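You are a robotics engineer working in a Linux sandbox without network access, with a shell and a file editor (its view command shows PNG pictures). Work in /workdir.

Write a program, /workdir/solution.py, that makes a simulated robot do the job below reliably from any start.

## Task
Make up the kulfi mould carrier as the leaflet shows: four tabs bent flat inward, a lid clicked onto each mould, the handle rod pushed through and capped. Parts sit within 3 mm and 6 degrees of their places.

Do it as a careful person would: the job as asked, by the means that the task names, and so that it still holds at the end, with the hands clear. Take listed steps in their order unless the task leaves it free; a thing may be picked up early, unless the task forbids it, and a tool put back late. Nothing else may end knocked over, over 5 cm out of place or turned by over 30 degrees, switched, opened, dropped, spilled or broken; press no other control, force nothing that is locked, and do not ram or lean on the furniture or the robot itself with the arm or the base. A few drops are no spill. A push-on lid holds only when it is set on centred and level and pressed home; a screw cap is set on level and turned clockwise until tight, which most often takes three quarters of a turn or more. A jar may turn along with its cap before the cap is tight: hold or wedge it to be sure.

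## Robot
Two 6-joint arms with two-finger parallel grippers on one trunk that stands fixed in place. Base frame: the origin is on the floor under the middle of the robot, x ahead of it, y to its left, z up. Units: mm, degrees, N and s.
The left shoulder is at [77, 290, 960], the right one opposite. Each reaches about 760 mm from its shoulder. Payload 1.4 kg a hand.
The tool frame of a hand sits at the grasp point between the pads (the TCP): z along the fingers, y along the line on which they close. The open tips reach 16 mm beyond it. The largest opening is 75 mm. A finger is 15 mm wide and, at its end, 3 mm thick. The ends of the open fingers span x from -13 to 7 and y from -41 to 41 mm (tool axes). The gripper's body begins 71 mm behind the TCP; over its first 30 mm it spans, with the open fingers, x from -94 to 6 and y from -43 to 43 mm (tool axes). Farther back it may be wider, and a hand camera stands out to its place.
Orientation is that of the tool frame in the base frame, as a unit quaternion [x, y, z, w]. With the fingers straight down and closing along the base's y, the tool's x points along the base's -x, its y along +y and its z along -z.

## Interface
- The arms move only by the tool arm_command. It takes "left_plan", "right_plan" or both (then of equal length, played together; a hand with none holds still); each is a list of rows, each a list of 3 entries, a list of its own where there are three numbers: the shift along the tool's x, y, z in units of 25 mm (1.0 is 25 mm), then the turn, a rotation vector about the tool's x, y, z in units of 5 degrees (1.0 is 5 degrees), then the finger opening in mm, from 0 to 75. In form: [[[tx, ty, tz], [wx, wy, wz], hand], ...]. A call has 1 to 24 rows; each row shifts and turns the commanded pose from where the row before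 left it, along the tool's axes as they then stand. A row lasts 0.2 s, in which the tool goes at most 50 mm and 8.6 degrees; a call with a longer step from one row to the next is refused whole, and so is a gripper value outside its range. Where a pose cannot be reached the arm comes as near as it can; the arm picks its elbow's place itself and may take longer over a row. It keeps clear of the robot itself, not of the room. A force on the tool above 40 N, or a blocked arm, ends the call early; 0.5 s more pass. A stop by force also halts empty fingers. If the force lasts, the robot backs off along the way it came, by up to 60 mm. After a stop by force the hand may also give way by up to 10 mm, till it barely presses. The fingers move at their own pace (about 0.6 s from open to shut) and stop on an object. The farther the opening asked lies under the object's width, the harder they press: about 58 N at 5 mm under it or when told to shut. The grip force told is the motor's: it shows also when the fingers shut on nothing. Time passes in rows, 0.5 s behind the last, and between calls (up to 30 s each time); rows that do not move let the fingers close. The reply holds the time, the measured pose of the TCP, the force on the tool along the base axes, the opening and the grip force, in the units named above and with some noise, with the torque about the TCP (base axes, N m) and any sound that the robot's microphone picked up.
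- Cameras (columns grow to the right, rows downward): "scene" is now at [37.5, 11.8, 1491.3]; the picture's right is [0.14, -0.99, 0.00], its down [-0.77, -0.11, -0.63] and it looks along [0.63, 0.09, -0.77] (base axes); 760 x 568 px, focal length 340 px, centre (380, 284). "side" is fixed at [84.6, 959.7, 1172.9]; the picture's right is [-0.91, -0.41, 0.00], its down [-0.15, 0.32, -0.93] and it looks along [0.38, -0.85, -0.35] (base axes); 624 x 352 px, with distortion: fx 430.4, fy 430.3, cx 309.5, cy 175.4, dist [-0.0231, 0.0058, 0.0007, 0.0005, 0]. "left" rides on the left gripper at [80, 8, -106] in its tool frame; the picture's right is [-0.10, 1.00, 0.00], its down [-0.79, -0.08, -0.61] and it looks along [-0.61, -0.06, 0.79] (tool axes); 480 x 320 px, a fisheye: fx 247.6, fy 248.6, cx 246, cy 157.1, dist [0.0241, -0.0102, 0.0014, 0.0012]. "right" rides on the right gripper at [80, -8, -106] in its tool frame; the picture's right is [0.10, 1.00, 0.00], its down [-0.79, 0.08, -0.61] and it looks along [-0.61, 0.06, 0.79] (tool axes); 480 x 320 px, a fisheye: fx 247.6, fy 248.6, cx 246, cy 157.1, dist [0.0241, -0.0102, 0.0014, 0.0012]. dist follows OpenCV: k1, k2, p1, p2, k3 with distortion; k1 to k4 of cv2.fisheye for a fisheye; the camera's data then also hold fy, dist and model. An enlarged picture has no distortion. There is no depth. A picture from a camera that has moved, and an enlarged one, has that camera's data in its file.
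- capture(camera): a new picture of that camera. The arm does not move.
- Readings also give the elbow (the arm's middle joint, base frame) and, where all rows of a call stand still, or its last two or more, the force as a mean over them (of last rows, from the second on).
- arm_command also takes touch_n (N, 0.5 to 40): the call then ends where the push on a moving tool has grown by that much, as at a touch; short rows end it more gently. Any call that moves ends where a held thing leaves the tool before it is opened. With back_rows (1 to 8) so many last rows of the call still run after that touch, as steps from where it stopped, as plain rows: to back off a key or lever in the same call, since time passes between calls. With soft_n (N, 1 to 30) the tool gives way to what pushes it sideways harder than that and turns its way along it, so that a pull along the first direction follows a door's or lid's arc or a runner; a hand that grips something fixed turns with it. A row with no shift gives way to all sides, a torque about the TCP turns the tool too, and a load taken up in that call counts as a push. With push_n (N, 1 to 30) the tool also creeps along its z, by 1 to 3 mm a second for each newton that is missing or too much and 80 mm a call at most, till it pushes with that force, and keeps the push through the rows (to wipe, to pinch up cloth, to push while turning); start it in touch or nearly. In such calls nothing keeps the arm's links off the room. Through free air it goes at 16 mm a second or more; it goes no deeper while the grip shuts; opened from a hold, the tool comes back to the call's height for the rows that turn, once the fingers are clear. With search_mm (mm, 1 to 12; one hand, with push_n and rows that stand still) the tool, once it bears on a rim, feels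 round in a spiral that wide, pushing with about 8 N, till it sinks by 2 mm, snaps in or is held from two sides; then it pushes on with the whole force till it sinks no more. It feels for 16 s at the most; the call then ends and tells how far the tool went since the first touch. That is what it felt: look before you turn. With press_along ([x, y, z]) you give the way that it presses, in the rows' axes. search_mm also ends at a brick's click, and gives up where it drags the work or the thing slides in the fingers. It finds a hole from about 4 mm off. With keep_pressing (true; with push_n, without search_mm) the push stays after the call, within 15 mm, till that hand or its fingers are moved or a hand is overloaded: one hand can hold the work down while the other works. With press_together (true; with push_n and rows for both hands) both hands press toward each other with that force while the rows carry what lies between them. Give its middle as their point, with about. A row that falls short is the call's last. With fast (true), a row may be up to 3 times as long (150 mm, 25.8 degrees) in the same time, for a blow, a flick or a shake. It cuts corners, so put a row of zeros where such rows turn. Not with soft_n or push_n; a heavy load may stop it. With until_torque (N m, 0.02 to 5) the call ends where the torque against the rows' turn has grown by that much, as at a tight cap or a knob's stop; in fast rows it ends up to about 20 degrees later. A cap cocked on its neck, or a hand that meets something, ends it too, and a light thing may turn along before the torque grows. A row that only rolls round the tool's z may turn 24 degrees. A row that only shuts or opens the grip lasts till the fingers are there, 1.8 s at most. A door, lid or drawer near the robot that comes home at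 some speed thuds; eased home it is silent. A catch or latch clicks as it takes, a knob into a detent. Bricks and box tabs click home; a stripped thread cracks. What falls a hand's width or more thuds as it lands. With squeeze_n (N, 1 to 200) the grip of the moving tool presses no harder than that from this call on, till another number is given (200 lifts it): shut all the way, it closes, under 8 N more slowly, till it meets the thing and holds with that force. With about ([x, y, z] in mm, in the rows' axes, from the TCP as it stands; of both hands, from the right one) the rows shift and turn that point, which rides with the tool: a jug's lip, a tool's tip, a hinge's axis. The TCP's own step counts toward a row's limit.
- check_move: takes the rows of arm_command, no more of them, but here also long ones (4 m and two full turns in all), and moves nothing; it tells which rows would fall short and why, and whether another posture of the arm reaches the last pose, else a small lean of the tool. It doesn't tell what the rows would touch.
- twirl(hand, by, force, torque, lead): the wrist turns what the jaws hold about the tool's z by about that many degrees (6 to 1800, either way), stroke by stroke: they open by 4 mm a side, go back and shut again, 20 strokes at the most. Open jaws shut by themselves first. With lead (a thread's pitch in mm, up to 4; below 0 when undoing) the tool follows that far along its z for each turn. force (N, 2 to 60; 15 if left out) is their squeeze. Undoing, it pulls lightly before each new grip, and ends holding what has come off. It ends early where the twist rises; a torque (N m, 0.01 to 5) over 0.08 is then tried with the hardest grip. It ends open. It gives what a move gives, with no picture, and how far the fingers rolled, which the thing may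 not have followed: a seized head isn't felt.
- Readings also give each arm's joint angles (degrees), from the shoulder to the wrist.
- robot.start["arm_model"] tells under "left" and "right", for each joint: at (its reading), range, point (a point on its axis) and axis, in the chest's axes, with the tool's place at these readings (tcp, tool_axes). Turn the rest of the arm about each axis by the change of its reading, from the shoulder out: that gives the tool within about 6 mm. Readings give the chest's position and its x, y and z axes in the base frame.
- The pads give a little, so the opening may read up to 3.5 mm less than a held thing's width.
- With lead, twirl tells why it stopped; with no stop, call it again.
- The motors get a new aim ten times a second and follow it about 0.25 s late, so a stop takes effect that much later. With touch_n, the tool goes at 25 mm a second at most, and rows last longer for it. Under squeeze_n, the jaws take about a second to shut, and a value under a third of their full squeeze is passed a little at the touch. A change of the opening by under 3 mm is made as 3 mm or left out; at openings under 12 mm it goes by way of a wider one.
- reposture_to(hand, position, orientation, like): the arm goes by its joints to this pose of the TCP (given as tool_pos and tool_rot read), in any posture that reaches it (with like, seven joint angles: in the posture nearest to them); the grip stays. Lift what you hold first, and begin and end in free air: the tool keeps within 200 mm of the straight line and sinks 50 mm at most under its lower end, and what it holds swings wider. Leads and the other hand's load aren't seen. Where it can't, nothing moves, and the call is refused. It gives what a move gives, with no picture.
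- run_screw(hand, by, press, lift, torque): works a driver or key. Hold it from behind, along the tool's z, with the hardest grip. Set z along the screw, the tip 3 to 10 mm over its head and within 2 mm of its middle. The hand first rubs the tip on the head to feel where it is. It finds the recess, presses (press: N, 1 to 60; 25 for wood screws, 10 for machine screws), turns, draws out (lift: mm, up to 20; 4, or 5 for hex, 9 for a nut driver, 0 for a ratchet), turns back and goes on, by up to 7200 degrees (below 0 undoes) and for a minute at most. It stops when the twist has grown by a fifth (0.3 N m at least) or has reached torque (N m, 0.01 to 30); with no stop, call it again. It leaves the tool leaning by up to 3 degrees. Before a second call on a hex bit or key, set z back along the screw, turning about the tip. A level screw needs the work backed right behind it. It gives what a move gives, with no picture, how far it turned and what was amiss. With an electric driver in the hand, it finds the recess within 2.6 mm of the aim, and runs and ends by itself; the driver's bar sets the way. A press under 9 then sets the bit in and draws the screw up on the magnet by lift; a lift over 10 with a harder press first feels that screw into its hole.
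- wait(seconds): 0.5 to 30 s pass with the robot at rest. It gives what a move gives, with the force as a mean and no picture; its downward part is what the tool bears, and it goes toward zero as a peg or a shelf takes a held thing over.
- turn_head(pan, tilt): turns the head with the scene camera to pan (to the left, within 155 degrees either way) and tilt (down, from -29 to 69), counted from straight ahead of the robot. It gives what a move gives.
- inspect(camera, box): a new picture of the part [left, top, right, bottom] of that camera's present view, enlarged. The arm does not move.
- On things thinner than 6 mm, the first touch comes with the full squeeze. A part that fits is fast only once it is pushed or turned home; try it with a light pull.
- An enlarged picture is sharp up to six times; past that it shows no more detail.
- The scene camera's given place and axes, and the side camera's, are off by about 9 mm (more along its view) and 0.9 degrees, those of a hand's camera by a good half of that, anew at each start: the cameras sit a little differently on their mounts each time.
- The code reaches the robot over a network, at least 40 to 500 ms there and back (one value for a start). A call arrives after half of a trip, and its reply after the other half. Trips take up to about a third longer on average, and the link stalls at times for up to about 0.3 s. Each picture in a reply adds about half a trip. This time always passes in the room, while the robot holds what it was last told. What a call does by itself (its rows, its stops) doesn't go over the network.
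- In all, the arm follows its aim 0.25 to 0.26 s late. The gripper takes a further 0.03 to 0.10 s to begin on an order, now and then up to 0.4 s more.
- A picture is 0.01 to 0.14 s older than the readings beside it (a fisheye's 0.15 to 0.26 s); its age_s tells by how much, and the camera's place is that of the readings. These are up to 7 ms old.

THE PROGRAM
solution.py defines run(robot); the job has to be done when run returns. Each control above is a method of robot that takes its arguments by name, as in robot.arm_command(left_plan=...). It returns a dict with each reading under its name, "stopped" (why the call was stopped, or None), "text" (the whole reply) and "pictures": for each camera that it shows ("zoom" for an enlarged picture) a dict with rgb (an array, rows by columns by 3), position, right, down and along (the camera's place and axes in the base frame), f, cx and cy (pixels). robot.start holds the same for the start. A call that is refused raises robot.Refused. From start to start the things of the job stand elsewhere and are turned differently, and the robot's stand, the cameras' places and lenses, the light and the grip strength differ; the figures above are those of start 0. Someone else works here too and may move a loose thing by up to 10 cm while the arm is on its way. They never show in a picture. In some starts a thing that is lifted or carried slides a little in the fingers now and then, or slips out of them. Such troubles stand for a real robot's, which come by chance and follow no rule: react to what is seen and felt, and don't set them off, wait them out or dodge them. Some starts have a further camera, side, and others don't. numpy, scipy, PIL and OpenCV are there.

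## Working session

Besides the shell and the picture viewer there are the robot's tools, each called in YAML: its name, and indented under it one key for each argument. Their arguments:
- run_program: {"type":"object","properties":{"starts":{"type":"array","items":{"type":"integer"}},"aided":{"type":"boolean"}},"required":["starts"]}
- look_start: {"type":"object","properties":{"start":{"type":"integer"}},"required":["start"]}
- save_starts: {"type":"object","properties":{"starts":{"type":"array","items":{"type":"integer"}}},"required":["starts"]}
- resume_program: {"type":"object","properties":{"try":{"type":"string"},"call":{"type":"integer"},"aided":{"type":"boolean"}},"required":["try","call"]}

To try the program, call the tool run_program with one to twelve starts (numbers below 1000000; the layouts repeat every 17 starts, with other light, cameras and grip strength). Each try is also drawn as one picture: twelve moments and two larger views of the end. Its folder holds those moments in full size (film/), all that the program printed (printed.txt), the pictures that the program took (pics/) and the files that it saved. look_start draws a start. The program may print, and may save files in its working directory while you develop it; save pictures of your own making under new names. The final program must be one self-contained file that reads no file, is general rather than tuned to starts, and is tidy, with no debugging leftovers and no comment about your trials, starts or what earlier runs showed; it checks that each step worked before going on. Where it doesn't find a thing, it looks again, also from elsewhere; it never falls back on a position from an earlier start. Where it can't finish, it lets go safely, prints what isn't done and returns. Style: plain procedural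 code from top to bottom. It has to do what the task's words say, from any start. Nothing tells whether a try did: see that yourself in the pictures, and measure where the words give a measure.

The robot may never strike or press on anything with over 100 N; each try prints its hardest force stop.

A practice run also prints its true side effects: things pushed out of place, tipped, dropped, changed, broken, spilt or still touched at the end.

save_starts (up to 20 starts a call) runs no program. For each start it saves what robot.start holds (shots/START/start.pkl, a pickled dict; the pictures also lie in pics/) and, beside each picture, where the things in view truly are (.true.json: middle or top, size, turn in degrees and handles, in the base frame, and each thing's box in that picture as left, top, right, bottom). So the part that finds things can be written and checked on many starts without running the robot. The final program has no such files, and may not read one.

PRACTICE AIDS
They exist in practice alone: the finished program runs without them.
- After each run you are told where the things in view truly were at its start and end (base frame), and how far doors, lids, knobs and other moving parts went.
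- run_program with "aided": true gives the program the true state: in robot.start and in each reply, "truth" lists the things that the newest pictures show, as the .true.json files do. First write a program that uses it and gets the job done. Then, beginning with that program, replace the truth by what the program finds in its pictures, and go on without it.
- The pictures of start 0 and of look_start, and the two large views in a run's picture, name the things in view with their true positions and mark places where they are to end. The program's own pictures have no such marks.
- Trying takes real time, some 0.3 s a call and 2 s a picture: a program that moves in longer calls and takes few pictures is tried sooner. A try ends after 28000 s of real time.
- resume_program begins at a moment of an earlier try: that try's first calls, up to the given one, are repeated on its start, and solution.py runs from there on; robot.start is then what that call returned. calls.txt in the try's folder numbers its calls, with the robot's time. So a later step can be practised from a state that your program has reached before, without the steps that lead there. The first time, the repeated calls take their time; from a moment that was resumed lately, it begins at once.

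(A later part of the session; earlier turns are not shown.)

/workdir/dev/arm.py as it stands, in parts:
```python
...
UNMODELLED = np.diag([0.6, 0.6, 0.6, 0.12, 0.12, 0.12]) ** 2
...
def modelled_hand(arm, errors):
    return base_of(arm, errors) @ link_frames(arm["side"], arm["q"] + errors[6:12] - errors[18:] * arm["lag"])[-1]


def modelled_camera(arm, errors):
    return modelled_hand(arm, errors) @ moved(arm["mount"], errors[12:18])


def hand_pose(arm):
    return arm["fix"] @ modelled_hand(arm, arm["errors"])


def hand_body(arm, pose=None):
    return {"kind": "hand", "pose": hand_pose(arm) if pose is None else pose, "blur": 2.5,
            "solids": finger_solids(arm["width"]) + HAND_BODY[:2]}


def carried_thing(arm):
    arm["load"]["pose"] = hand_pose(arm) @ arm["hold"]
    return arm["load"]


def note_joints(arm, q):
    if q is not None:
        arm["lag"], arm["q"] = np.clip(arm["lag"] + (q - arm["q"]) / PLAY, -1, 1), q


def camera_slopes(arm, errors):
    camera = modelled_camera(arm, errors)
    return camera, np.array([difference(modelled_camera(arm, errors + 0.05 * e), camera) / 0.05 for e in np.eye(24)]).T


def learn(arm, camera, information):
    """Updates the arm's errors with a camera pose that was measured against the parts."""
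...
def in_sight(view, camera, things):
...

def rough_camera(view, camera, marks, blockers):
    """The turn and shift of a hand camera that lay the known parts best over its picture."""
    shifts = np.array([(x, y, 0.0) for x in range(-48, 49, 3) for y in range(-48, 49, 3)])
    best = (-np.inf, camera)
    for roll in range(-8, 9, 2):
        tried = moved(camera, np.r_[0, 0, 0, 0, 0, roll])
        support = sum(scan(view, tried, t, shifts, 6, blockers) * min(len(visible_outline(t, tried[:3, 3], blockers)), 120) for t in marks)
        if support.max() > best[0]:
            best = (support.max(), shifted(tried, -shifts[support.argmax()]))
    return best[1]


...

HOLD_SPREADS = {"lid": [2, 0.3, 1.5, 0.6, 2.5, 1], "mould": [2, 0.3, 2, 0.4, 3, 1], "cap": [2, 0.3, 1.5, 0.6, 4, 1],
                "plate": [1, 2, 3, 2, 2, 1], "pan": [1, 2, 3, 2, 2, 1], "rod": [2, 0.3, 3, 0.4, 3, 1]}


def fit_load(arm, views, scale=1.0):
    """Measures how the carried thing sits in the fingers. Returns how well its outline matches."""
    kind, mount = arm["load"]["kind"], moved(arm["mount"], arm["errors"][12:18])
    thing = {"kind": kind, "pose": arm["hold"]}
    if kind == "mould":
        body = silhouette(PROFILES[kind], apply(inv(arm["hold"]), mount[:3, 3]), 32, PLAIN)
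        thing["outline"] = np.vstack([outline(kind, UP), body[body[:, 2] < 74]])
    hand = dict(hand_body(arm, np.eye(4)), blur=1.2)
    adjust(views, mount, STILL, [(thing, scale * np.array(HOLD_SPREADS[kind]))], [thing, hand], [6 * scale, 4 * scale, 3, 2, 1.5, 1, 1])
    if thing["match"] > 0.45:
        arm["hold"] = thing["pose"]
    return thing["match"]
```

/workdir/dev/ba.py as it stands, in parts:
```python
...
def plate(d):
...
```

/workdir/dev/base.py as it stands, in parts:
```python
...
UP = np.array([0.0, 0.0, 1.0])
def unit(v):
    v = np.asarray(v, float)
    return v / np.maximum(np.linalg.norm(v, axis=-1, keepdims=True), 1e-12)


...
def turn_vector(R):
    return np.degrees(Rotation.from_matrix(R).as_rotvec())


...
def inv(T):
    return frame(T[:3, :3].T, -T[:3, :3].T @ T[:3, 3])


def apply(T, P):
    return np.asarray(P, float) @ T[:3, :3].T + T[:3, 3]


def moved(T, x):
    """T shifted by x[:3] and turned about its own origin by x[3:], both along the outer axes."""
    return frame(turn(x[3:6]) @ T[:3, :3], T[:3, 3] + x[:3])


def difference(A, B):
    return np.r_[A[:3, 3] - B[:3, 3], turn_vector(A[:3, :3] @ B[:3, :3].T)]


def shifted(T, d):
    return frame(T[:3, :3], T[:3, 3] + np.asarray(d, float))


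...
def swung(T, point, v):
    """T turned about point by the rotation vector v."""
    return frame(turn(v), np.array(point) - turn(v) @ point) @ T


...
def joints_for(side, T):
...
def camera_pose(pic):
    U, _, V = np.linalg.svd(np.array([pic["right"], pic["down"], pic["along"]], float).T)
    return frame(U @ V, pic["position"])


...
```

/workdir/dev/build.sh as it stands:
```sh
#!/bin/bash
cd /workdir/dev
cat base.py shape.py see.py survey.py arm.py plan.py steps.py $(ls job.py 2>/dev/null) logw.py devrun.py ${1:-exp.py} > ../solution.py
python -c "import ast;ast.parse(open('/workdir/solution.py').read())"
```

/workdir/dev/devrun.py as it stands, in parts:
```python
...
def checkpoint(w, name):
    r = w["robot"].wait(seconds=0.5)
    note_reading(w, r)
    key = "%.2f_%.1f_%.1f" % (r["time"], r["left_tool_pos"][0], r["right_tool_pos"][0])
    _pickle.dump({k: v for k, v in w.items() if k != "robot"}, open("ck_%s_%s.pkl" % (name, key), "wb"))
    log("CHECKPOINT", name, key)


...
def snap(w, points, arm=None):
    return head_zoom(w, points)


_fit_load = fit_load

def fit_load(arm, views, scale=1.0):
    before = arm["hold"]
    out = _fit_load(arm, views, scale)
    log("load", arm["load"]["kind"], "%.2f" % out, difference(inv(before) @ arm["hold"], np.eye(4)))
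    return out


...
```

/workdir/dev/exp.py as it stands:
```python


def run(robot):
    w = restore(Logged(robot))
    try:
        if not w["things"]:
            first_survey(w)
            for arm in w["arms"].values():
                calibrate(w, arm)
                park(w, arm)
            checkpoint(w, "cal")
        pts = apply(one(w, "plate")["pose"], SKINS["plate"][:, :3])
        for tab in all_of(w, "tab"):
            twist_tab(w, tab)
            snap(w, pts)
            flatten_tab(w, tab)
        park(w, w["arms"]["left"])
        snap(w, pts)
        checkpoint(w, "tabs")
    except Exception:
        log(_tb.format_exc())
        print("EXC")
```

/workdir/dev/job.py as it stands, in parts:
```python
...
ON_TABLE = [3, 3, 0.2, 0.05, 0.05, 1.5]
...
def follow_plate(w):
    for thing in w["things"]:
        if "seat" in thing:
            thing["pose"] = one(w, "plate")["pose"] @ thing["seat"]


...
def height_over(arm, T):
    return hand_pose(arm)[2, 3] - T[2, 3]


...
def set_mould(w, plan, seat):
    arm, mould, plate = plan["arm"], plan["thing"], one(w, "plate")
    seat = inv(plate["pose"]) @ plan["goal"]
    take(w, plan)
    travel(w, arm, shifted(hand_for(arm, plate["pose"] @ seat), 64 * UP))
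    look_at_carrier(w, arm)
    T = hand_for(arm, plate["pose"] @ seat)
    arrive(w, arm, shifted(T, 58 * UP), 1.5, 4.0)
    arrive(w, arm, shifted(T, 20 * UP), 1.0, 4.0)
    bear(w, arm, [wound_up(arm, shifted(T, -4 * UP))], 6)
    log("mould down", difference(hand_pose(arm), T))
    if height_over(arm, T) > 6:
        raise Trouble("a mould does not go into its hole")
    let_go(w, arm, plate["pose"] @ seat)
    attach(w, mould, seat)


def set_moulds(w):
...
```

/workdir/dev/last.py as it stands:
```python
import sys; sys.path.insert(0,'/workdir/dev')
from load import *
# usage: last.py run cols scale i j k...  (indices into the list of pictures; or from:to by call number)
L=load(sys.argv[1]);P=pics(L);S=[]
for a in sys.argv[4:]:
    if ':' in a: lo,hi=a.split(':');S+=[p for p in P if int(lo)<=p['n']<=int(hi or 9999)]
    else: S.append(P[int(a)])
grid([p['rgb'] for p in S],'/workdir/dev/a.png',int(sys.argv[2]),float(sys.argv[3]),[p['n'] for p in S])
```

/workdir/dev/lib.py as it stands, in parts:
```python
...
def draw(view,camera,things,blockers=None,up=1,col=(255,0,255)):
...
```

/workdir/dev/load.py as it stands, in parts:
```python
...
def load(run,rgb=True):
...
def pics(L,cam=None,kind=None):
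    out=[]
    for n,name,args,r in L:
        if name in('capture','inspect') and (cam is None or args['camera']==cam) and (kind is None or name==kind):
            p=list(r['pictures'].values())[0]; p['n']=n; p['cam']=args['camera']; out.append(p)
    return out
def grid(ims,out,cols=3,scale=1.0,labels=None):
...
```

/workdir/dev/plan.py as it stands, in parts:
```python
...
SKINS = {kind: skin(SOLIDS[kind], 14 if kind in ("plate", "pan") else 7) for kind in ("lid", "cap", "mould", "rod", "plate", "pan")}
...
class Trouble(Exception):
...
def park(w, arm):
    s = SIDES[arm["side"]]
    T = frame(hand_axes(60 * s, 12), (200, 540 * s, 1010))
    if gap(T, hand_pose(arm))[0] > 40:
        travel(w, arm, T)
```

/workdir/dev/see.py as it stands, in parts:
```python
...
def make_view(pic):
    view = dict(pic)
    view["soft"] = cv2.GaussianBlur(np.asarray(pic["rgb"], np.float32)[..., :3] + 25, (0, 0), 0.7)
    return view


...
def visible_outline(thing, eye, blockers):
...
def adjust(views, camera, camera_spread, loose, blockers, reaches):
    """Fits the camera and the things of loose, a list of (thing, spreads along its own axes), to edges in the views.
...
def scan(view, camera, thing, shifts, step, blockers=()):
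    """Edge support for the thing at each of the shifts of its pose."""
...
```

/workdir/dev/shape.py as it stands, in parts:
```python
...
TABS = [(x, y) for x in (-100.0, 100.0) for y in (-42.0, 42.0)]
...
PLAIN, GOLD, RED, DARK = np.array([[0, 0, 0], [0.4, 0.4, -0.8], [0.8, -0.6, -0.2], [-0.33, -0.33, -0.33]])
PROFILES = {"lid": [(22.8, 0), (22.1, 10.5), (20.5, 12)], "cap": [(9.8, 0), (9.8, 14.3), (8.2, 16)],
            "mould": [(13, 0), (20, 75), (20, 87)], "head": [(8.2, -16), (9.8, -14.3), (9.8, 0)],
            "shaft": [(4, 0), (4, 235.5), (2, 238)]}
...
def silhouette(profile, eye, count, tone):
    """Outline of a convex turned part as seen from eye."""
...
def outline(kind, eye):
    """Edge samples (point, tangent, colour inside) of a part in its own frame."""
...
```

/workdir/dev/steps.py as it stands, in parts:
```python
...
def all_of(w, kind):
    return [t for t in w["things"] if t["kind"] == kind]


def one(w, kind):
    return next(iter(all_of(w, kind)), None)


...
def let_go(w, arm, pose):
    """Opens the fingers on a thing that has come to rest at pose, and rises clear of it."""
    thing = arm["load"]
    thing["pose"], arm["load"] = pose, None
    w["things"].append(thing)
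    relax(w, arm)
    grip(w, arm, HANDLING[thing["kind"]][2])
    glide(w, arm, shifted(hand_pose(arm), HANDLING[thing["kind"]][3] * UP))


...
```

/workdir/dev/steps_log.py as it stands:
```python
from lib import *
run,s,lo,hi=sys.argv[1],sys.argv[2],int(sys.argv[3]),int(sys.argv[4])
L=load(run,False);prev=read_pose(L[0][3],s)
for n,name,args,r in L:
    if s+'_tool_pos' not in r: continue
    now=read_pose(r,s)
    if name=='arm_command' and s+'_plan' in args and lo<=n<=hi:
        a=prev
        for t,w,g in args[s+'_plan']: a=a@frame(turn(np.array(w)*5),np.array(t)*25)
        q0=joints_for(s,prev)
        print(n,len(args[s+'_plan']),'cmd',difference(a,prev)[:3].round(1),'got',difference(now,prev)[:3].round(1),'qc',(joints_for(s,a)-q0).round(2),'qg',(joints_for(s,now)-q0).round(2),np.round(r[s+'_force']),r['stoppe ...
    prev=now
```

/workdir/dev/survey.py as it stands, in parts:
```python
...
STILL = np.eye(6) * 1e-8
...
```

View /workdir/dev/a.png

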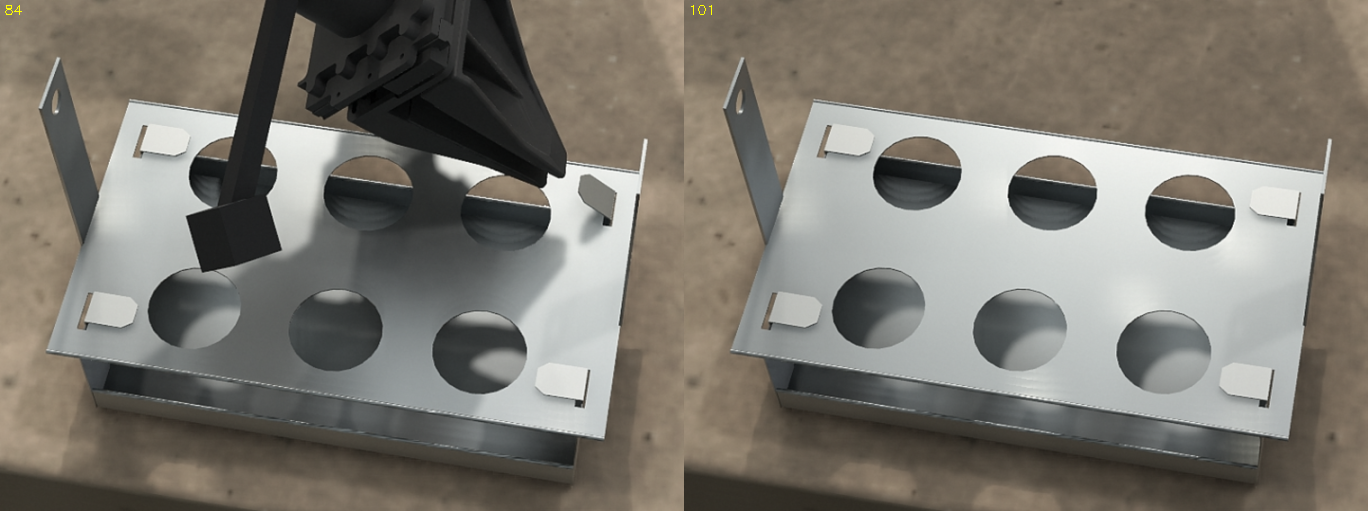

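```bash
cd /workdir/dev; tail -2 ../runs/016_start0/calls.txt | cut -c1-150
cat > t21.py <<'E'
from lib import *
L=load('016_start0');P=[p for p in pics(L) if p['cam']=='scene']
for p in P[-2:]:
    w=pickle.load(open(glob.glob('/workdir/runs/016_start0/ck_tabs*')[0],'rb'))
    v=make_view(p);plate=one(w,'plate')
    adjust([v],w['head'],STILL,[(plate,[3,3,2,0.3,0.3,1.5])],w['things'],(6,4,3,2,1.5,1,1));follow_plate(w)
    print(plate['match'],plate['pose'][:3,3])
    for t in all_of(w,'tab'):
        t['pose']=shifted(t['pose'],1.6*UP);b=t['pose']
        adjust([v],w['head'],STILL,[(t,[0.5,1,1.5,0.3,15,0.3])],[],(3,2,1.5,1,1))
        print('%.2f'%t['match'],t['seen'],difference(inv(b)@t['pose'],np.eye(4)))
grid([draw(v,w['head'],all_of(w,'tab'),[],2)],'a.png',1)
E
python t21.py
python - <<'E'
s=open('/workdir/dev/exp.py').read()
a=s.index('        pts = ');b=s.index('    except')
s=s[:a]+'''        pts = apply(one(w, "plate")["pose"], SKINS["plate"][:, :3])
        set_moulds(w)
        for arm in w["arms"].values():
            park(w, arm)
        snap(w, pts)
        checkpoint(w, "moulds")
'''+s[b:]
open('/workdir/dev/exp.py','w').write(s)
E
./build.sh
```

```text
220 420.0 s inspect
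221 421.3 s wait
0.8951048951048951 [430.47 124.02 809.62]
1.00 12 [-0.25  1.42 -1.83  0.01 -3.21  0.01]
1.00 12 [-0.26  1.24 -1.71  0.01 -3.64  0.  ]
0.58 12 [-0.14 -1.12 -0.09  0.   -4.03  0.01]
0.00 12 [ 0.01  0.06 -0.   -0.    1.34 -0.  ]
0.9545454545454546 [430.76 123.96 809.37]
1.00 12 [-0.24  1.32 -1.86  0.01 -2.88  0.01]
1.00 12 [-0.26  1.27 -1.77  0.01 -3.18  0.01]
0.58 12 [-0.12 -0.97 -0.07  0.   -3.73  0.01]
0.50 12 [-0.12 -0.75 -0.12  0.   -6.07  0.01]
```

resume_program:
  try: "016_start0"
  call: 221

```text
start 0: the program ran to its end; ended at 481 s after 32 calls; force stops 0; side effects: kulfi mould3 is still touched; picture: runs/017_start0/film.png
truly, at the start (base frame, mm): carrier pan middle [515.0, 152.0, 786.0], turned -85.0 degrees; hole plate middle [533.0, 449.0, 824.0], turned -80.0 degrees; kulfi mould middle [665.0, -43.0, 803.0], turned -152.0 degrees; kulfi mould middle [682.0, -267.0, 803.0], turned 155.0 degrees; kulfi mould middle [685.0, -152.0, 803.0], turned 31.0 degrees; kulfi mould middle [479.0, -215.0, 803.0], turned 88.0 degrees; kulfi mould middle [565.0, -282.0, 803.0], turned 5.0 degrees; kulfi mould middle [438.0, -303.0, 803.0], turned 137.0 degrees; handle rod middle [407.0, 461.0, 780.0], turned -173.0 degrees; mould lid middle [392.0, 136.0, 766.0], turned -150.0 degrees; mould lid middle [381.0, 23.0, 766.0], turned 64.0 degrees; mould lid middle [417.0, -220.0, 766.0], turned -94.0 degrees; mould lid middle [467.0, -2.0, 766.0], turned -176.0 degrees; mould lid middle [482.0, -116.0, 766.0], turned -93.0 degrees; mould lid middle [408.0, -129.0, 766.0], turned -166.0 degrees; rod cap middle [611.0, 218.0, 768.0], turned 0.0 degrees
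truly, at the end (base frame, mm): carrier pan middle [424.0, 127.0, 786.0], turned -91.0 degrees; hole plate middle [424.0, 128.0, 858.0], turned -91.0 degrees; kulfi mould middle [665.0, -43.0, 803.0], turned -152.0 degrees; kulfi mould middle [682.0, -267.0, 803.0], turned 155.0 degrees; kulfi mould middle [685.0, -152.0, 803.0], turned 31.0 degrees; kulfi mould middle [393.0, 189.0, 806.0], turned 129.0 degrees; kulfi mould middle [565.0, -282.0, 803.0], turned 5.0 degrees; kulfi mould middle [459.0, 186.0, 805.0], turned -171.0 degrees; handle rod middle [407.0, 461.0, 780.0], turned -173.0 degrees; mould lid middle [378.0, 324.0, 766.0], turned -126.0 degrees; mould lid middle [384.0, -380.0, 766.0], turned 3.0 degrees; mould lid middle [417.0, -220.0, 766.0], turned -94.0 degrees; mould lid middle [382.0, -280.0, 766.0], turned 101.0 degrees; mould lid middle [482.0, -116.0, 766.0], turned -93.0 degrees; mould lid middle [408.0, -129.0, 766.0], turned -166.0 degrees; rod cap middle [611.0, 218.0, 768.0], turned 0.0 degrees
EXC
```

```bash
cd /workdir/dev; cut -c1-200 ../runs/017_start0/notes.txt; python last.py 017_start0 2 1.2 0:; python steps_log.py 017_start0 left 10 40 | cut -c1-100
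```

```text
[2] look r 0.83/383 [-0.04  1.53  0.67  0.5  -0.19  0.08] | mould 1.00/40 [ 0.16  0.06  0.   -0.    0.    0.  ]
[12] load mould 0.77 [ 0.54  0.3   0.01 -0.34  0.63  0.02]
[12] look r 0.56/193 [ 0.41 -0.67 -3.21 -0.35  0.11 -0.05] | plate 0.75/81 [ 0.58  1.87  0.02  0.    0.   -0.23]
[15] mould down [ 1.31  0.94  0.78  0.33 -0.19 -0.13]
[20] look r 0.91/334 [-0.75  1.73  0.89  0.21 -0.08  0.24] | mould 1.00/40 [-0.35 -0.07 -0.   -0.    0.    0.  ]
[27] load mould 0.53 [-1.71  0.17 -0.4  -0.14  1.09  0.03]
[27] look r 0.50/208 [ 0.54 -0.75 -2.7  -0.34  0.03  0.  ] | plate 0.86/94 [-0.32 -1.36  0.05  0.01  0.01 -0.41]
[32] mould down [ 1.95  1.89  9.14  0.86 -0.62 -0.32]
[32] Traceback (most recent call last):
  File "solution.py", line 1732, in run
    set_moulds(w)
    ~~~~~~~~~~^^^
  File "solution.py", line 1590, in set_moulds
    set_mould(w, plan, seat)
    ~~~~~~~~~^^^^^^^^^^^^^^^
  File "solution.py", line 1578, in set_mould
    raise Trouble("a mould does not go into its hole")
<run_path>.Trouble: a mould does not go into its hole
```

View /workdir/dev/a.png

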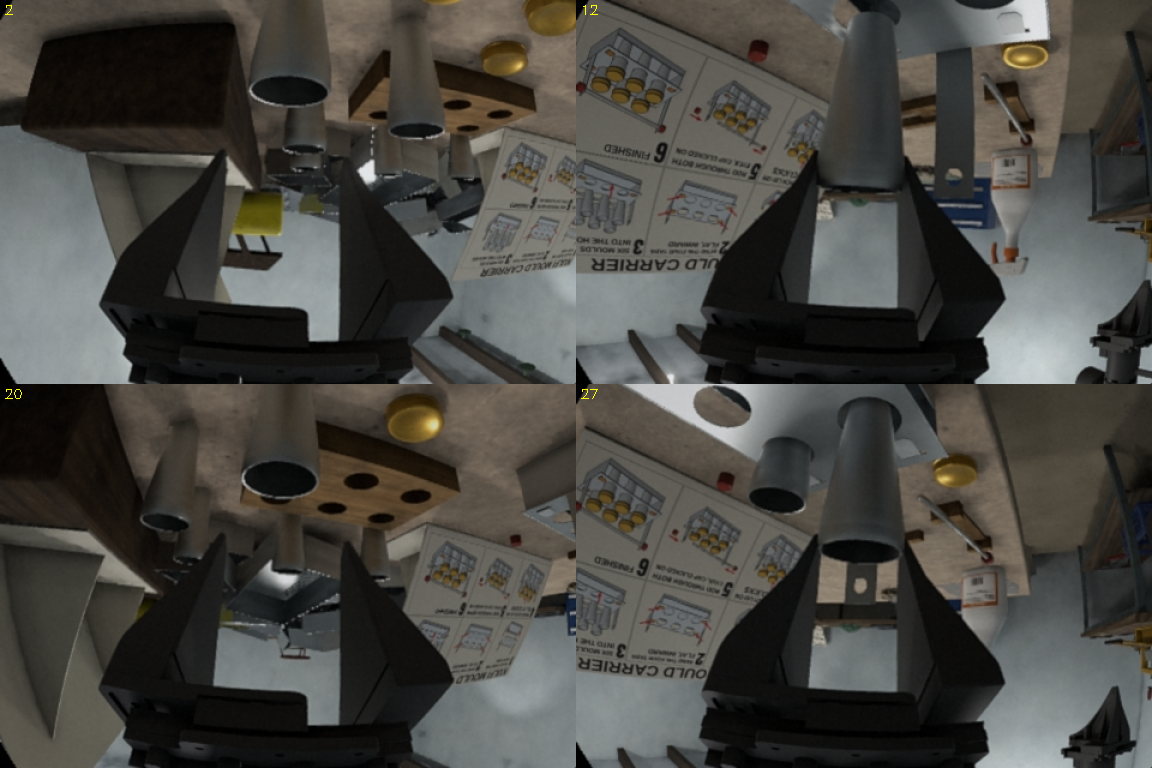

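```bash
cd /workdir/dev; python steps_log.py 017_start0 right 0 40 | cut -c1-230 | sed -e 's/qc.*qg \[[^]]*\]//' ; python - <<'E'
from lib import *
f=open('/workdir/runs/017_start0/looks.pkl','rb');LK=[]
while True:
    try: LK.append(pickle.load(f))
    except EOFError: break
L=load('017_start0');P={p['n']:p for p in pics(L)}
ims=[]
for n,arm,things,focus in LK:
    if n not in (12,27): continue
    v=make_view(P[n]);cam=arm['fix']@modelled_camera(arm,arm['errors'])
    m=carried_thing(arm);m=dict(m);body=silhouette(PROFILES['mould'],apply(inv(m['pose']),cam[:3,3]),32,PLAIN);m['outline']=np.vstack([outline('mould',UP),body])
    print(n,m['pose'][:3,3],turn_vector(m['pose'][:3,:3]@UP[:,None]@UP[None]+np.diag([1,1,0])) if 0 else m['pose'][:3,2],arm['width'])
    ims.append(draw(v,cam,[t for t in things if t['kind'] not in('leaflet','beam')]+[m],[],2)[:440,150:850])
grid(ims,'a.png',2)
E
```

```text
1 16 cmd [ 235.7  240.9 -119.7] got [ 234.9  237.2 -119.3]  [ 3. -0. -1.] 
3 4 cmd [  0.3   1.1 -23.8] got [  0.4   3.5 -24. ]  [-1. -1.  0.] 
4 2 cmd [-0.2 -3.7  0.1] got [-0.1 -3.7  0.1]  [0. 1. 0.] 
5 5 cmd [  0.    0.1 -22.1] got [  0.   -0.2 -20.1]  [-0.  0.  1.] 
6 2 cmd [ 0.   0.4 -1.6] got [-0.8  0.1 -2.8]  [-1. -0.  1.] 
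7 2 cmd [0.7 0.9 0.7] got [0.1 0.  0. ]  [-2.  0.  0.] 
8 2 cmd [0. 0. 0.] got [ 0.1 -0.1  0.1]  [-1.  0.  1.] 
9 6 cmd [-0.  -0.3 40.4] got [-2.9  1.1 35.6]  [ 0.  1. -2.] 
10 24 cmd [ 39.7 443.   98.8] got [ 42.4 441.5 102.4]  [-10.  -9.  -3.] 
11 6 cmd [-24.   40.5 -68.9] got [-28.5  42.4 -67.1]  [7. 7. 1.] 
13 2 cmd [ 6.4 -0.9 -3.7] got [ 6.1 -0.3 -2.8]  [-8. -9. -1.] 
14 5 cmd [  0.2   0.1 -38.9] got [  0.6   0.8 -38.6]  [1. 2. 1.] 
15 6 cmd [ -1.5   0.7 -24.3] got [  0.9   0.7 -19.5]  [-1. -1.  1.] 
16 2 cmd [1.3 0.8 4.8] got [ 0.7 -1.   0.9]  [-3. -2.  0.] 
17 2 cmd [0. 0. 0.] got [0.8 1.  0.2]  [0. 0. 0.] 
18 6 cmd [-0.2 -1.3 45.2] got [-0.8 -2.1 34.6]  [ 2.  2. -0.] 
19 22 cmd [  19.8 -395.3   -4.6] got [  20.3 -393.5    2. ]  [0. 1. 3.] 
21 4 cmd [  2.9  -4.6 -24.2] got [  3.7  -5.8 -22.8]  [-1.  0.  1.] 
22 5 cmd [ -1.3   3.4 -23.5] got [ -0.4   3.2 -23.6]  [-0.  0. -0.] 
23 2 cmd [0. 0. 0.] got [-0.1  0.2 -1.5]  [-2. -1. -1.] 
24 6 cmd [ 0.2 -0.8 40.4] got [-1.9 -0.9 36.5]  [ 7.  1. -2.] 
25 24 cmd [-90.  402.5  49.9] got [-88.4 400.3  48.5]  [ 8. 11.  1.] 
26 1 cmd [ -1.1  -1.1 -17.8] got [ -2.8  -1.4 -20.2]  [3. 5. 1.] 
28 2 cmd [1.9 2.  3.9] got [-0.2  1.8  1.7]  [-5. -7. -2.] 
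29 2 cmd [ 2.1 -0.3  1.8] got [3.5 0.5 5.4]  [-4. -6. -2.] 
30 2 cmd [ 0.3 -1.2 -2.6] got [ 0.7 -0.7 -0.5]  [2. 5. 0.] 
31 6 cmd [ -1.4   0.4 -41. ] got [ -1.4   0.  -36.8]  [-0.  0. -0.] 
32 6 cmd [ -0.3   1.3 -28.2] got [  0.6   3.9 -14.6]  [-1. -5.  3.] 
12 [459.67 182.13 821.96] [0.01 0.02 1.  ] 38.1
27 [395.42 179.8  815.56] [0.02 0.03 1.  ] 37.8
```

View /workdir/dev/a.png

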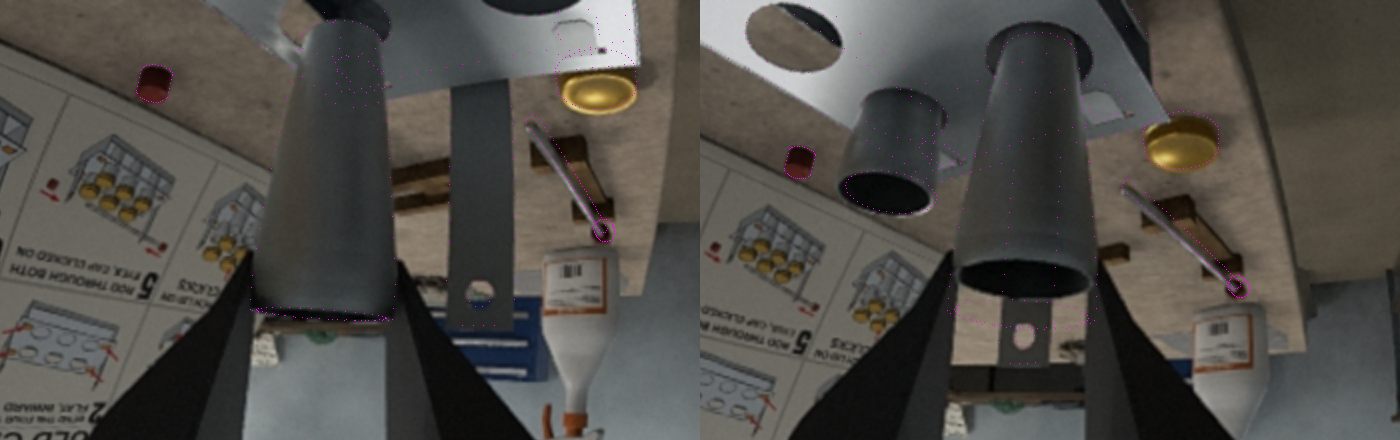

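```bash
cd /workdir/dev; python - <<'E'
s=open('arm.py').read()
a=s.index('HOLD_SPREADS = ')
s=s[:a]+'''HOLD_SPREADS = {"lid": [2, 0.3, 1.5, 0.6, 2.5, 1], "mould": [2, 0.3, 2, 0.4, 3, 1], "cap": [2, 0.3, 1.5, 0.6, 4, 1],
                "plate": [1, 2, 3, 2, 2, 1], "pan": [1, 2, 3, 2, 2, 1], "rod": [2, 0.3, 3, 0.4, 3, 1]}


def fit_hold(arm, views, hold, reaches):
    kind, mount = arm["load"]["kind"], moved(arm["mount"], arm["errors"][12:18])
    thing = {"kind": kind, "pose": hold}
    if kind == "mould":
        body = silhouette(PROFILES[kind], apply(inv(hold), mount[:3, 3]), 32, PLAIN)
        thing["outline"] = np.vstack([outline(kind, UP), body[body[:, 2] < 74]])
    adjust(views, mount, STILL, [(thing, HOLD_SPREADS[kind])], [thing, dict(hand_body(arm, np.eye(4)), blur=1.2)], reaches)
    return thing


def fit_load(arm, views):
    """Measures how the carried thing sits in the fingers, where it may have slid or turned. Returns how well it matches."""
    best = fit_hold(arm, views, arm["hold"], [5, 4, 3, 2, 1.5, 1, 1])
    if best["match"] < 0.8:
        down = unit(-hand_pose(arm)[2, :3] * [1, 0, 1])
        holds = [swung(shifted(arm["hold"], slide * down), (0, 0, 6), (0, angle, 0)) for slide in (0, 4, 8, 12, 16) for angle in (0, -9, 9)]
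        other = max((fit_hold(arm, views, hold, [3, 3, 2, 1.5, 1]) for hold in holds), key=lambda t: t["match"])
        best = fit_hold(arm, views, other["pose"], [2, 1.5, 1, 1]) if other["match"] > best["match"] + 0.08 else best
    if best["match"] > 0.45:
        arm["hold"] = best["pose"]
    return best["match"]
'''
open('arm.py','w').write(s)
s=open('devrun.py').read()
s=s.replace('def fit_load(arm, views, scale=1.0):','def fit_load(arm, views):').replace('_fit_load(arm, views, scale)','_fit_load(arm, views)')
open('devrun.py','w').write(s)
s=open('job.py').read()
s=s.replace('''    if height_over(arm, T) > 6:
        raise Trouble("a mould''','''    if height_over(arm, T) > 22:
        raise Trouble("a mould''')
open('job.py','w').write(s)
E
cat >> lib.py <<'E'
def looks(run,name='looks'):
    f=open(f'/workdir/runs/{run}/{name}.pkl','rb');LK=[]
    while True:
        try: LK.append(pickle.load(f))
        except EOFError: return LK
E
python - <<'E'
from lib import *
L=load('017_start0');P={p['n']:p for p in pics(L)}
for n,arm,things,focus in looks('017_start0'):
    if n not in (12,27): continue
    b=arm['hold'];t0=time.time();m=fit_load(arm,[make_view(P[n])]);print(n,m,difference(inv(b)@arm['hold'],np.eye(4)),time.time()-t0)
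E
./build.sh
```

```text
12 0.7532467532467533 [-0.12  0.2   0.23 -0.05 -0.06 -0.  ] 0.209122896194458
27 0.935064935064935 [  5.39   0.06 -10.07  -0.05  -1.96  -0.01] 0.2015852928161621
```

resume_program:
  try: "016_start0"
  call: 221

```text
start 0: the program ran to its end; ended at 444 s after 11 calls; force stops 0; side effects: kulfi mould5 is still touched; picture: runs/018_start0/film.png
truly, at the start (base frame, mm): carrier pan middle [515.0, 152.0, 786.0], turned -85.0 degrees; hole plate middle [533.0, 449.0, 824.0], turned -80.0 degrees; kulfi mould middle [665.0, -43.0, 803.0], turned -152.0 degrees; kulfi mould middle [682.0, -267.0, 803.0], turned 155.0 degrees; kulfi mould middle [685.0, -152.0, 803.0], turned 31.0 degrees; kulfi mould middle [479.0, -215.0, 803.0], turned 88.0 degrees; kulfi mould middle [565.0, -282.0, 803.0], turned 5.0 degrees; kulfi mould middle [438.0, -303.0, 803.0], turned 137.0 degrees; handle rod middle [407.0, 461.0, 780.0], turned -173.0 degrees; mould lid middle [392.0, 136.0, 766.0], turned -150.0 degrees; mould lid middle [381.0, 23.0, 766.0], turned 64.0 degrees; mould lid middle [417.0, -220.0, 766.0], turned -94.0 degrees; mould lid middle [467.0, -2.0, 766.0], turned -176.0 degrees; mould lid middle [482.0, -116.0, 766.0], turned -93.0 degrees; mould lid middle [408.0, -129.0, 766.0], turned -166.0 degrees; rod cap middle [611.0, 218.0, 768.0], turned 0.0 degrees
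truly, at the end (base frame, mm): carrier pan middle [423.0, 125.0, 786.0], turned -90.0 degrees; hole plate middle [422.0, 126.0, 858.0], turned -90.0 degrees; kulfi mould middle [665.0, -43.0, 803.0], turned -152.0 degrees; kulfi mould middle [682.0, -267.0, 803.0], turned 155.0 degrees; kulfi mould middle [685.0, -152.0, 803.0], turned 31.0 degrees; kulfi mould middle [479.0, -215.0, 803.0], turned 88.0 degrees; kulfi mould middle [565.0, -282.0, 803.0], turned 5.0 degrees; kulfi mould middle [451.0, 180.0, 862.0], turned -170.0 degrees; handle rod middle [407.0, 461.0, 780.0], turned -173.0 degrees; mould lid middle [378.0, 324.0, 766.0], turned -126.0 degrees; mould lid middle [384.0, -380.0, 766.0], turned 3.0 degrees; mould lid middle [482.0, -116.0, 766.0], turned -93.0 degrees; mould lid middle [408.0, -129.0, 766.0], turned -166.0 degrees; rod cap middle [611.0, 218.0, 768.0], turned 0.0 degrees; back left locking tab middle [466.0, 215.0, 813.0], turned to 90.9 degrees (shut 0.0, open 90.0); front left locking tab middle [382.0, 216.0, 813.0], turned to 90.9 degrees (shut 0.0, open 90.0)
truly, parts that move: back left locking tab turns from 0 (shut) to 90 (open) degrees: 90.9 at the start, 90.9 to 90.9 on the way, 90.9 at the end; front left locking tab turns from 0 (shut) to 90 (open) degrees: 90.9 at the start, 90.9 to 90.9 on the way, 90.9 at the end
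EXC
```

```bash
cd /workdir/dev; cut -c1-200 ../runs/018_start0/notes.txt;  python steps_log.py 018_start0 right 8 40 | cut -c1-330 | sed -e 's/qc.*qg \[[^]]*\]//'
```

```text
[2] look r 0.83/388 [-0.05  1.91  0.63  0.46 -0.19  0.2 ] | mould 1.00/40 [ 0.2   0.11  0.   -0.    0.    0.  ]
[11] load mould 0.79 [ 0.28  0.15 -0.27 -0.18  0.8   0.01]
[11] look r 0.28/193 [-0.44 -0.48 -1.07 -0.15 -0.01  0.09] | plate 0.46/81 [3.39 2.44 0.04 0.   0.   0.95]
[11] Traceback (most recent call last):
  File "solution.py", line 1741, in run
    set_moulds(w)
    ~~~~~~~~~~^^^
  File "solution.py", line 1599, in set_moulds
    set_mould(w, plan, seat)
    ~~~~~~~~~^^^^^^^^^^^^^^^
  File "solution.py", line 1580, in set_mould
    look_at_carrier(w, arm)
    ~~~~~~~~~~~~~~~^^^^^^^^
  File "solution.py", line 1384, in look_at_carrier
    raise Trouble("the carrier is not where it was")
<run_path>.Trouble: the carrier is not where it was

8 6 cmd [-0.4 -0.3 40.3] got [-3.9  0.  34.4]  [ 0. -1. -0.] 
9 24 cmd [ 40.1 443.7  99.5] got [ 41.3 442.9 104.8]  [8. 7. 3.] 
10 6 cmd [-23.9  40.5 -68.4] got [-24.9  40.3 -71.6]  [2. 2. 1.] 
```

```bash
cd /workdir/dev; cat > ov.py <<'E'
from lib import *
# usage: ov.py run cols up n n n ...  overlays of hand looks
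run=sys.argv[1];L=load(run);P={p['n']:p for p in pics(L)};ims=[];up=float(sys.argv[3]);want=[int(a) for a in sys.argv[4:]]
for n,arm,things,focus in looks(run):
    if n not in want: continue
    v=make_view(P[n]);cam=arm['fix']@modelled_camera(arm,arm['errors'])
    T=[t for t in things if t['kind'] not in('leaflet','beam','stand','cradle') and 'seat' not in t]+([carried_thing(arm)] if arm['load'] else [])
    ims.append(draw(v,cam,T,things+[hand_body(arm)],up)[:int(230*up)])
grid(ims,'a.png',int(sys.argv[2]))
E
python ov.py 018_start0 1 2.5 11
```

```text
(no output)
```

View /workdir/dev/a.png

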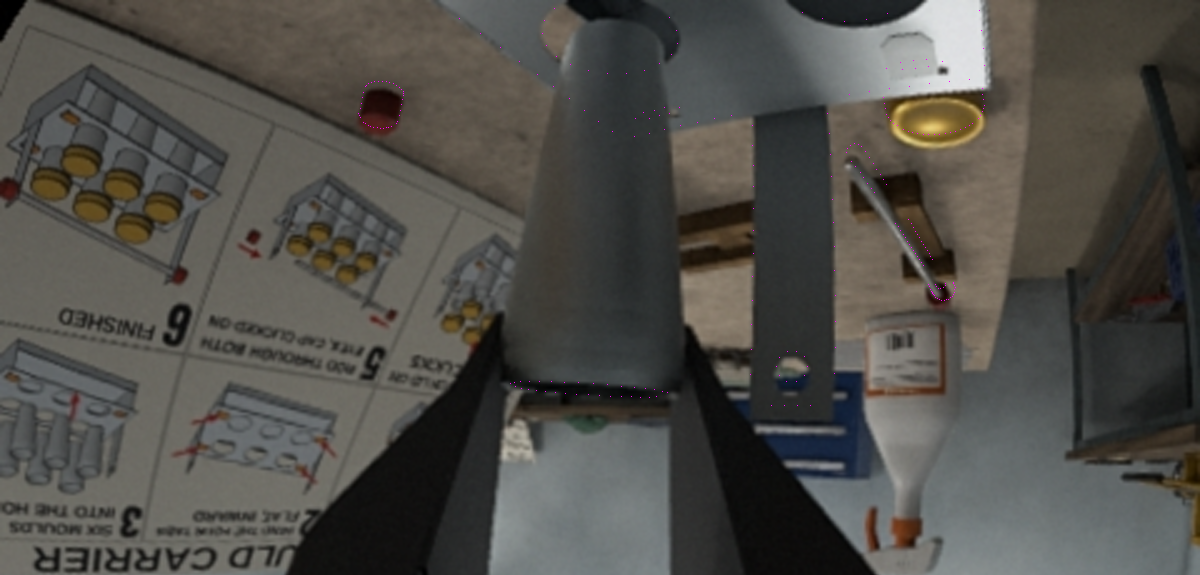

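```bash
cd /workdir/dev; python - <<'E'
s=open('arm.py').read()
a=s.index('def rough_camera');b=s.index('HOLD_SPREADS = ')
s=s[:a]+'''def rough_camera(view, camera, marks, blockers, far):
    """The turn and shift of a hand camera, within far, that lay the known parts best over its picture."""
    steps = np.linspace(-far, far, 33)
    shifts = np.array([(x, y, 0.0) for x in steps for y in steps])
    best = (-np.inf, camera)
    for roll in np.linspace(-far / 6, far / 6, 9 if far > 20 else 3):
        tried = moved(camera, np.r_[0, 0, 0, 0, 0, roll])
        support = sum(scan(view, tried, t, shifts, far / 8, blockers) * min(len(visible_outline(t, tried[:3, 3], blockers)), 120) for t in marks)
        if support.max() > best[0]:
            best = (support.max(), shifted(tried, -shifts[support.argmax()]))
    return best[1]


def match_of(things):
    return sum(t["match"] * t["seen"] for t in things) / max(sum(t["seen"] for t in things), 1)


def fit_camera(arm, views, things, focus, far, reaches):
    """One try to fit a hand's camera, on copies of the things. Returns the camera, its information, the marks and the focus."""
    expected, H = camera_slopes(arm, arm["errors"])
    spread = H @ arm["spread"] @ H.T + UNMODELLED * (3 if far else 1)
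    others = [dict(t) for t in in_sight(views[0], expected, things) if all(t is not f for f, _ in focus)]
    marks = [t for t in others if t["kind"] not in ("leaflet", "beam") and "seat" not in t]
    focus = [(dict(t), s) for t, s in focus]
    blockers = others + [t for t, _ in focus] + ([carried_thing(arm)] if arm["load"] else []) + [hand_body(arm)]
    start = rough_camera(views[0], expected, marks + [t for t, _ in focus], blockers[-1:], far) if far and (marks or focus) else expected
    blockers[-1]["pose"] = start @ inv(expected) @ blockers[-1]["pose"]
    loose = [(t, np.array([0.5, 0.5, 0.4, 0.15, 0.15, 0.15]) * (3 if t["kind"] == "rod" else t.get("doubt", 1))) for t in marks]
    return (*adjust(views, start, spread, loose + focus, blockers, reaches), marks, [t for t, _ in focus])


def place_hand(arm, views, things, focus=()):
    """Fits the hand's camera to the known parts, and the things of focus, (thing, spreads), to the pictures."""
    note_joints(arm, joints_for(arm["side"], camera_pose(views[0]) @ inv(arm["mount"])))
    arm["fix"] = np.eye(4)
    H = camera_slopes(arm, arm["errors"])[1]
    spread = H @ arm["spread"] @ H.T
    fine = [4, 3, 2, 1.5, 1]
    tries = [(0, fine), (0, [8, 6, 5] + fine), (12, [5] + fine)]
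    if np.sqrt(np.trace(spread[:3, :3])) + 4 * np.sqrt(np.trace(spread[3:, 3:])) > 5:
        tries = [(48, [10, 10, 7, 5] + fine)] + tries
    best = (-1, None)
    for far, reaches in tries:
        fit = fit_camera(arm, views, things, focus, far, reaches)
        score = (match_of(fit[2] + fit[3]) + match_of(fit[3] or fit[2])) / 2
        if score > best[0] + 0.04:
            best = (score, fit)
        if best[0] > 0.8:
            break
    camera, information, marks, found = best[1]
    for (thing, _), copy in zip(focus, found):
        thing.update(copy)
    seen = sum(t["seen"] for t in marks)
    if match_of(marks) > 0.55 and seen > 60:
        learn(arm, camera, information)
    arm["fix"] = camera @ inv(modelled_camera(arm, arm["errors"]))
    return match_of(marks), seen


'''+s[b:]
open('arm.py','w').write(s)
s=open('steps.py').read()
s=s.replace('''    thing["pose"], arm["load"] = pose, None
''','''    thing["pose"], thing["doubt"], arm["load"] = pose, 6, None
''')
open('steps.py','w').write(s)
E
cat > t22.py <<'E'
from lib import *
w=pickle.load(open(glob.glob('/workdir/runs/016_start0/ck_tabs*')[0],'rb'))
L=load('018_start0');P={p['n']:p for p in pics(L)}
n,arm,things,focus=looks('018_start0')[-1]
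plate=one(w,'plate');things=[t for t in things if t['kind']!='plate' and 'seat' not in t]+[plate]+[t for t in w['things'] if 'seat' in t]
for t in things:
    if t['kind']=='lid' and t['pose'][1,3]>300: t['doubt']=6
v=make_view(P[n]);b=plate['pose'];t0=time.time()
print(place_hand(arm,[v],things,[(plate,ON_TABLE)]),plate['match'],difference(plate['pose'],b),difference(hand_pose(arm),modelled_hand(looks('018_start0')[-1][1],looks('018_start0')[-1][1]['errors'])),time.time()-t0)
cam=arm['fix']@modelled_camera(arm,arm['errors'])
grid([draw(v,cam,[t for t in things if t['kind'] not in('leaflet','beam') and 'seat' not in t],things+[carried_thing(arm),hand_body(arm)],2.5)[:560]],'a.png',1)
E
python t22.py
```

```text
(np.float64(0.5595854922279793), np.int64(193)) 0.8192771084337349 [ 0.03  1.94  0.08  0.01  0.01 -0.64] [-0.54 -0.34 -3.58 -0.32  0.2   0.05] 0.4989180564880371
```

View /workdir/dev/a.png

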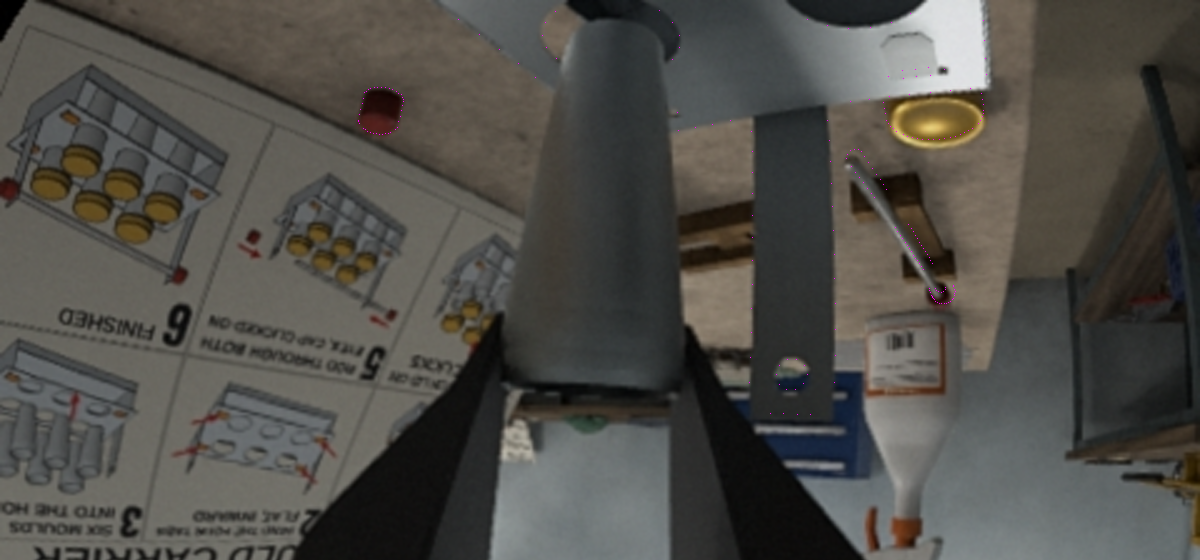

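```bash
cd /workdir/dev; python - <<'E'
s=open('exp.py').read()
s=s.replace('''        set_moulds(w)
''','''        for t in loose(w, "lid"):
            if abs(t["pose"][1, 3]) > 270:
                t["doubt"] = 6
        set_moulds(w)
''')
open('exp.py','w').write(s)
E
./build.sh
```

```text
(no output)
```

resume_program:
  try: "016_start0"
  call: 221

```text
start 0: the program ran to its end; ended at 448 s after 14 calls; force stops 0; side effects: kulfi mould5 is still touched; picture: runs/019_start0/film.png
truly, at the start (base frame, mm): carrier pan middle [515.0, 152.0, 786.0], turned -85.0 degrees; hole plate middle [533.0, 449.0, 824.0], turned -80.0 degrees; kulfi mould middle [665.0, -43.0, 803.0], turned -152.0 degrees; kulfi mould middle [682.0, -267.0, 803.0], turned 155.0 degrees; kulfi mould middle [685.0, -152.0, 803.0], turned 31.0 degrees; kulfi mould middle [479.0, -215.0, 803.0], turned 88.0 degrees; kulfi mould middle [565.0, -282.0, 803.0], turned 5.0 degrees; kulfi mould middle [438.0, -303.0, 803.0], turned 137.0 degrees; handle rod middle [407.0, 461.0, 780.0], turned -173.0 degrees; mould lid middle [392.0, 136.0, 766.0], turned -150.0 degrees; mould lid middle [381.0, 23.0, 766.0], turned 64.0 degrees; mould lid middle [417.0, -220.0, 766.0], turned -94.0 degrees; mould lid middle [467.0, -2.0, 766.0], turned -176.0 degrees; mould lid middle [482.0, -116.0, 766.0], turned -93.0 degrees; mould lid middle [408.0, -129.0, 766.0], turned -166.0 degrees; rod cap middle [611.0, 218.0, 768.0], turned 0.0 degrees
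truly, at the end (base frame, mm): carrier pan middle [427.0, 130.0, 786.0], turned -91.0 degrees; hole plate middle [426.0, 131.0, 858.0], turned -91.0 degrees; kulfi mould middle [665.0, -43.0, 803.0], turned -152.0 degrees; kulfi mould middle [682.0, -267.0, 803.0], turned 155.0 degrees; kulfi mould middle [685.0, -152.0, 803.0], turned 31.0 degrees; kulfi mould middle [479.0, -215.0, 803.0], turned 88.0 degrees; kulfi mould middle [565.0, -282.0, 803.0], turned 5.0 degrees; kulfi mould middle [455.0, 184.0, 862.0], turned -170.0 degrees; handle rod middle [407.0, 461.0, 780.0], turned -173.0 degrees; mould lid middle [378.0, 324.0, 766.0], turned -126.0 degrees; mould lid middle [384.0, -380.0, 766.0], turned 3.0 degrees; mould lid middle [482.0, -116.0, 766.0], turned -93.0 degrees; mould lid middle [408.0, -129.0, 766.0], turned -166.0 degrees; rod cap middle [611.0, 218.0, 768.0], turned 0.0 degrees; back left locking tab middle [470.0, 221.0, 813.0], turned to 90.9 degrees (shut 0.0, open 90.0); front left locking tab middle [386.0, 222.0, 813.0], turned to 90.9 degrees (shut 0.0, open 90.0)
truly, parts that move: back left locking tab turns from 0 (shut) to 90 (open) degrees: 90.9 at the start, 90.9 to 90.9 on the way, 90.9 at the end; front left locking tab turns from 0 (shut) to 90 (open) degrees: 90.9 at the start, 90.9 to 90.9 on the way, 90.9 at the end
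EXC
```

```bash
cd /workdir/dev; cut -c1-200 ../runs/019_start0/notes.txt; python last.py 019_start0 1 1 -1
```

```text
[2] look r 0.84/383 [-0.02  1.54  0.66  0.5  -0.2   0.08] | mould 1.00/40 [ 0.18  0.07  0.   -0.    0.    0.  ]
[11] load mould 0.87 [ 0.66  0.12 -0.11 -0.21  0.65  0.01]
[11] look r 0.54/193 [-0.61 -0.95 -3.62 -0.34  0.17  0.02] | plate 0.86/91 [-0.12  1.91  0.1   0.01  0.   -0.72]
[14] Traceback (most recent call last):
  File "solution.py", line 1766, in run
    set_moulds(w)
    ~~~~~~~~~~^^^
  File "solution.py", line 1621, in set_moulds
    set_mould(w, plan, seat)
    ~~~~~~~~~^^^^^^^^^^^^^^^
  File "solution.py", line 1605, in set_mould
    arrive(w, arm, shifted(T, 20 * UP), 1.0, 4.0)
    ~~~~~~^^^^^^^^^^^^^^^^^^^^^^^^^^^^^^^^^^^^^^^
  File "solution.py", line 911, in arrive
    raise Trouble("something is in the way of the %s hand" % arm["side"])
<run_path>.Trouble: something is in the way of the right hand
```

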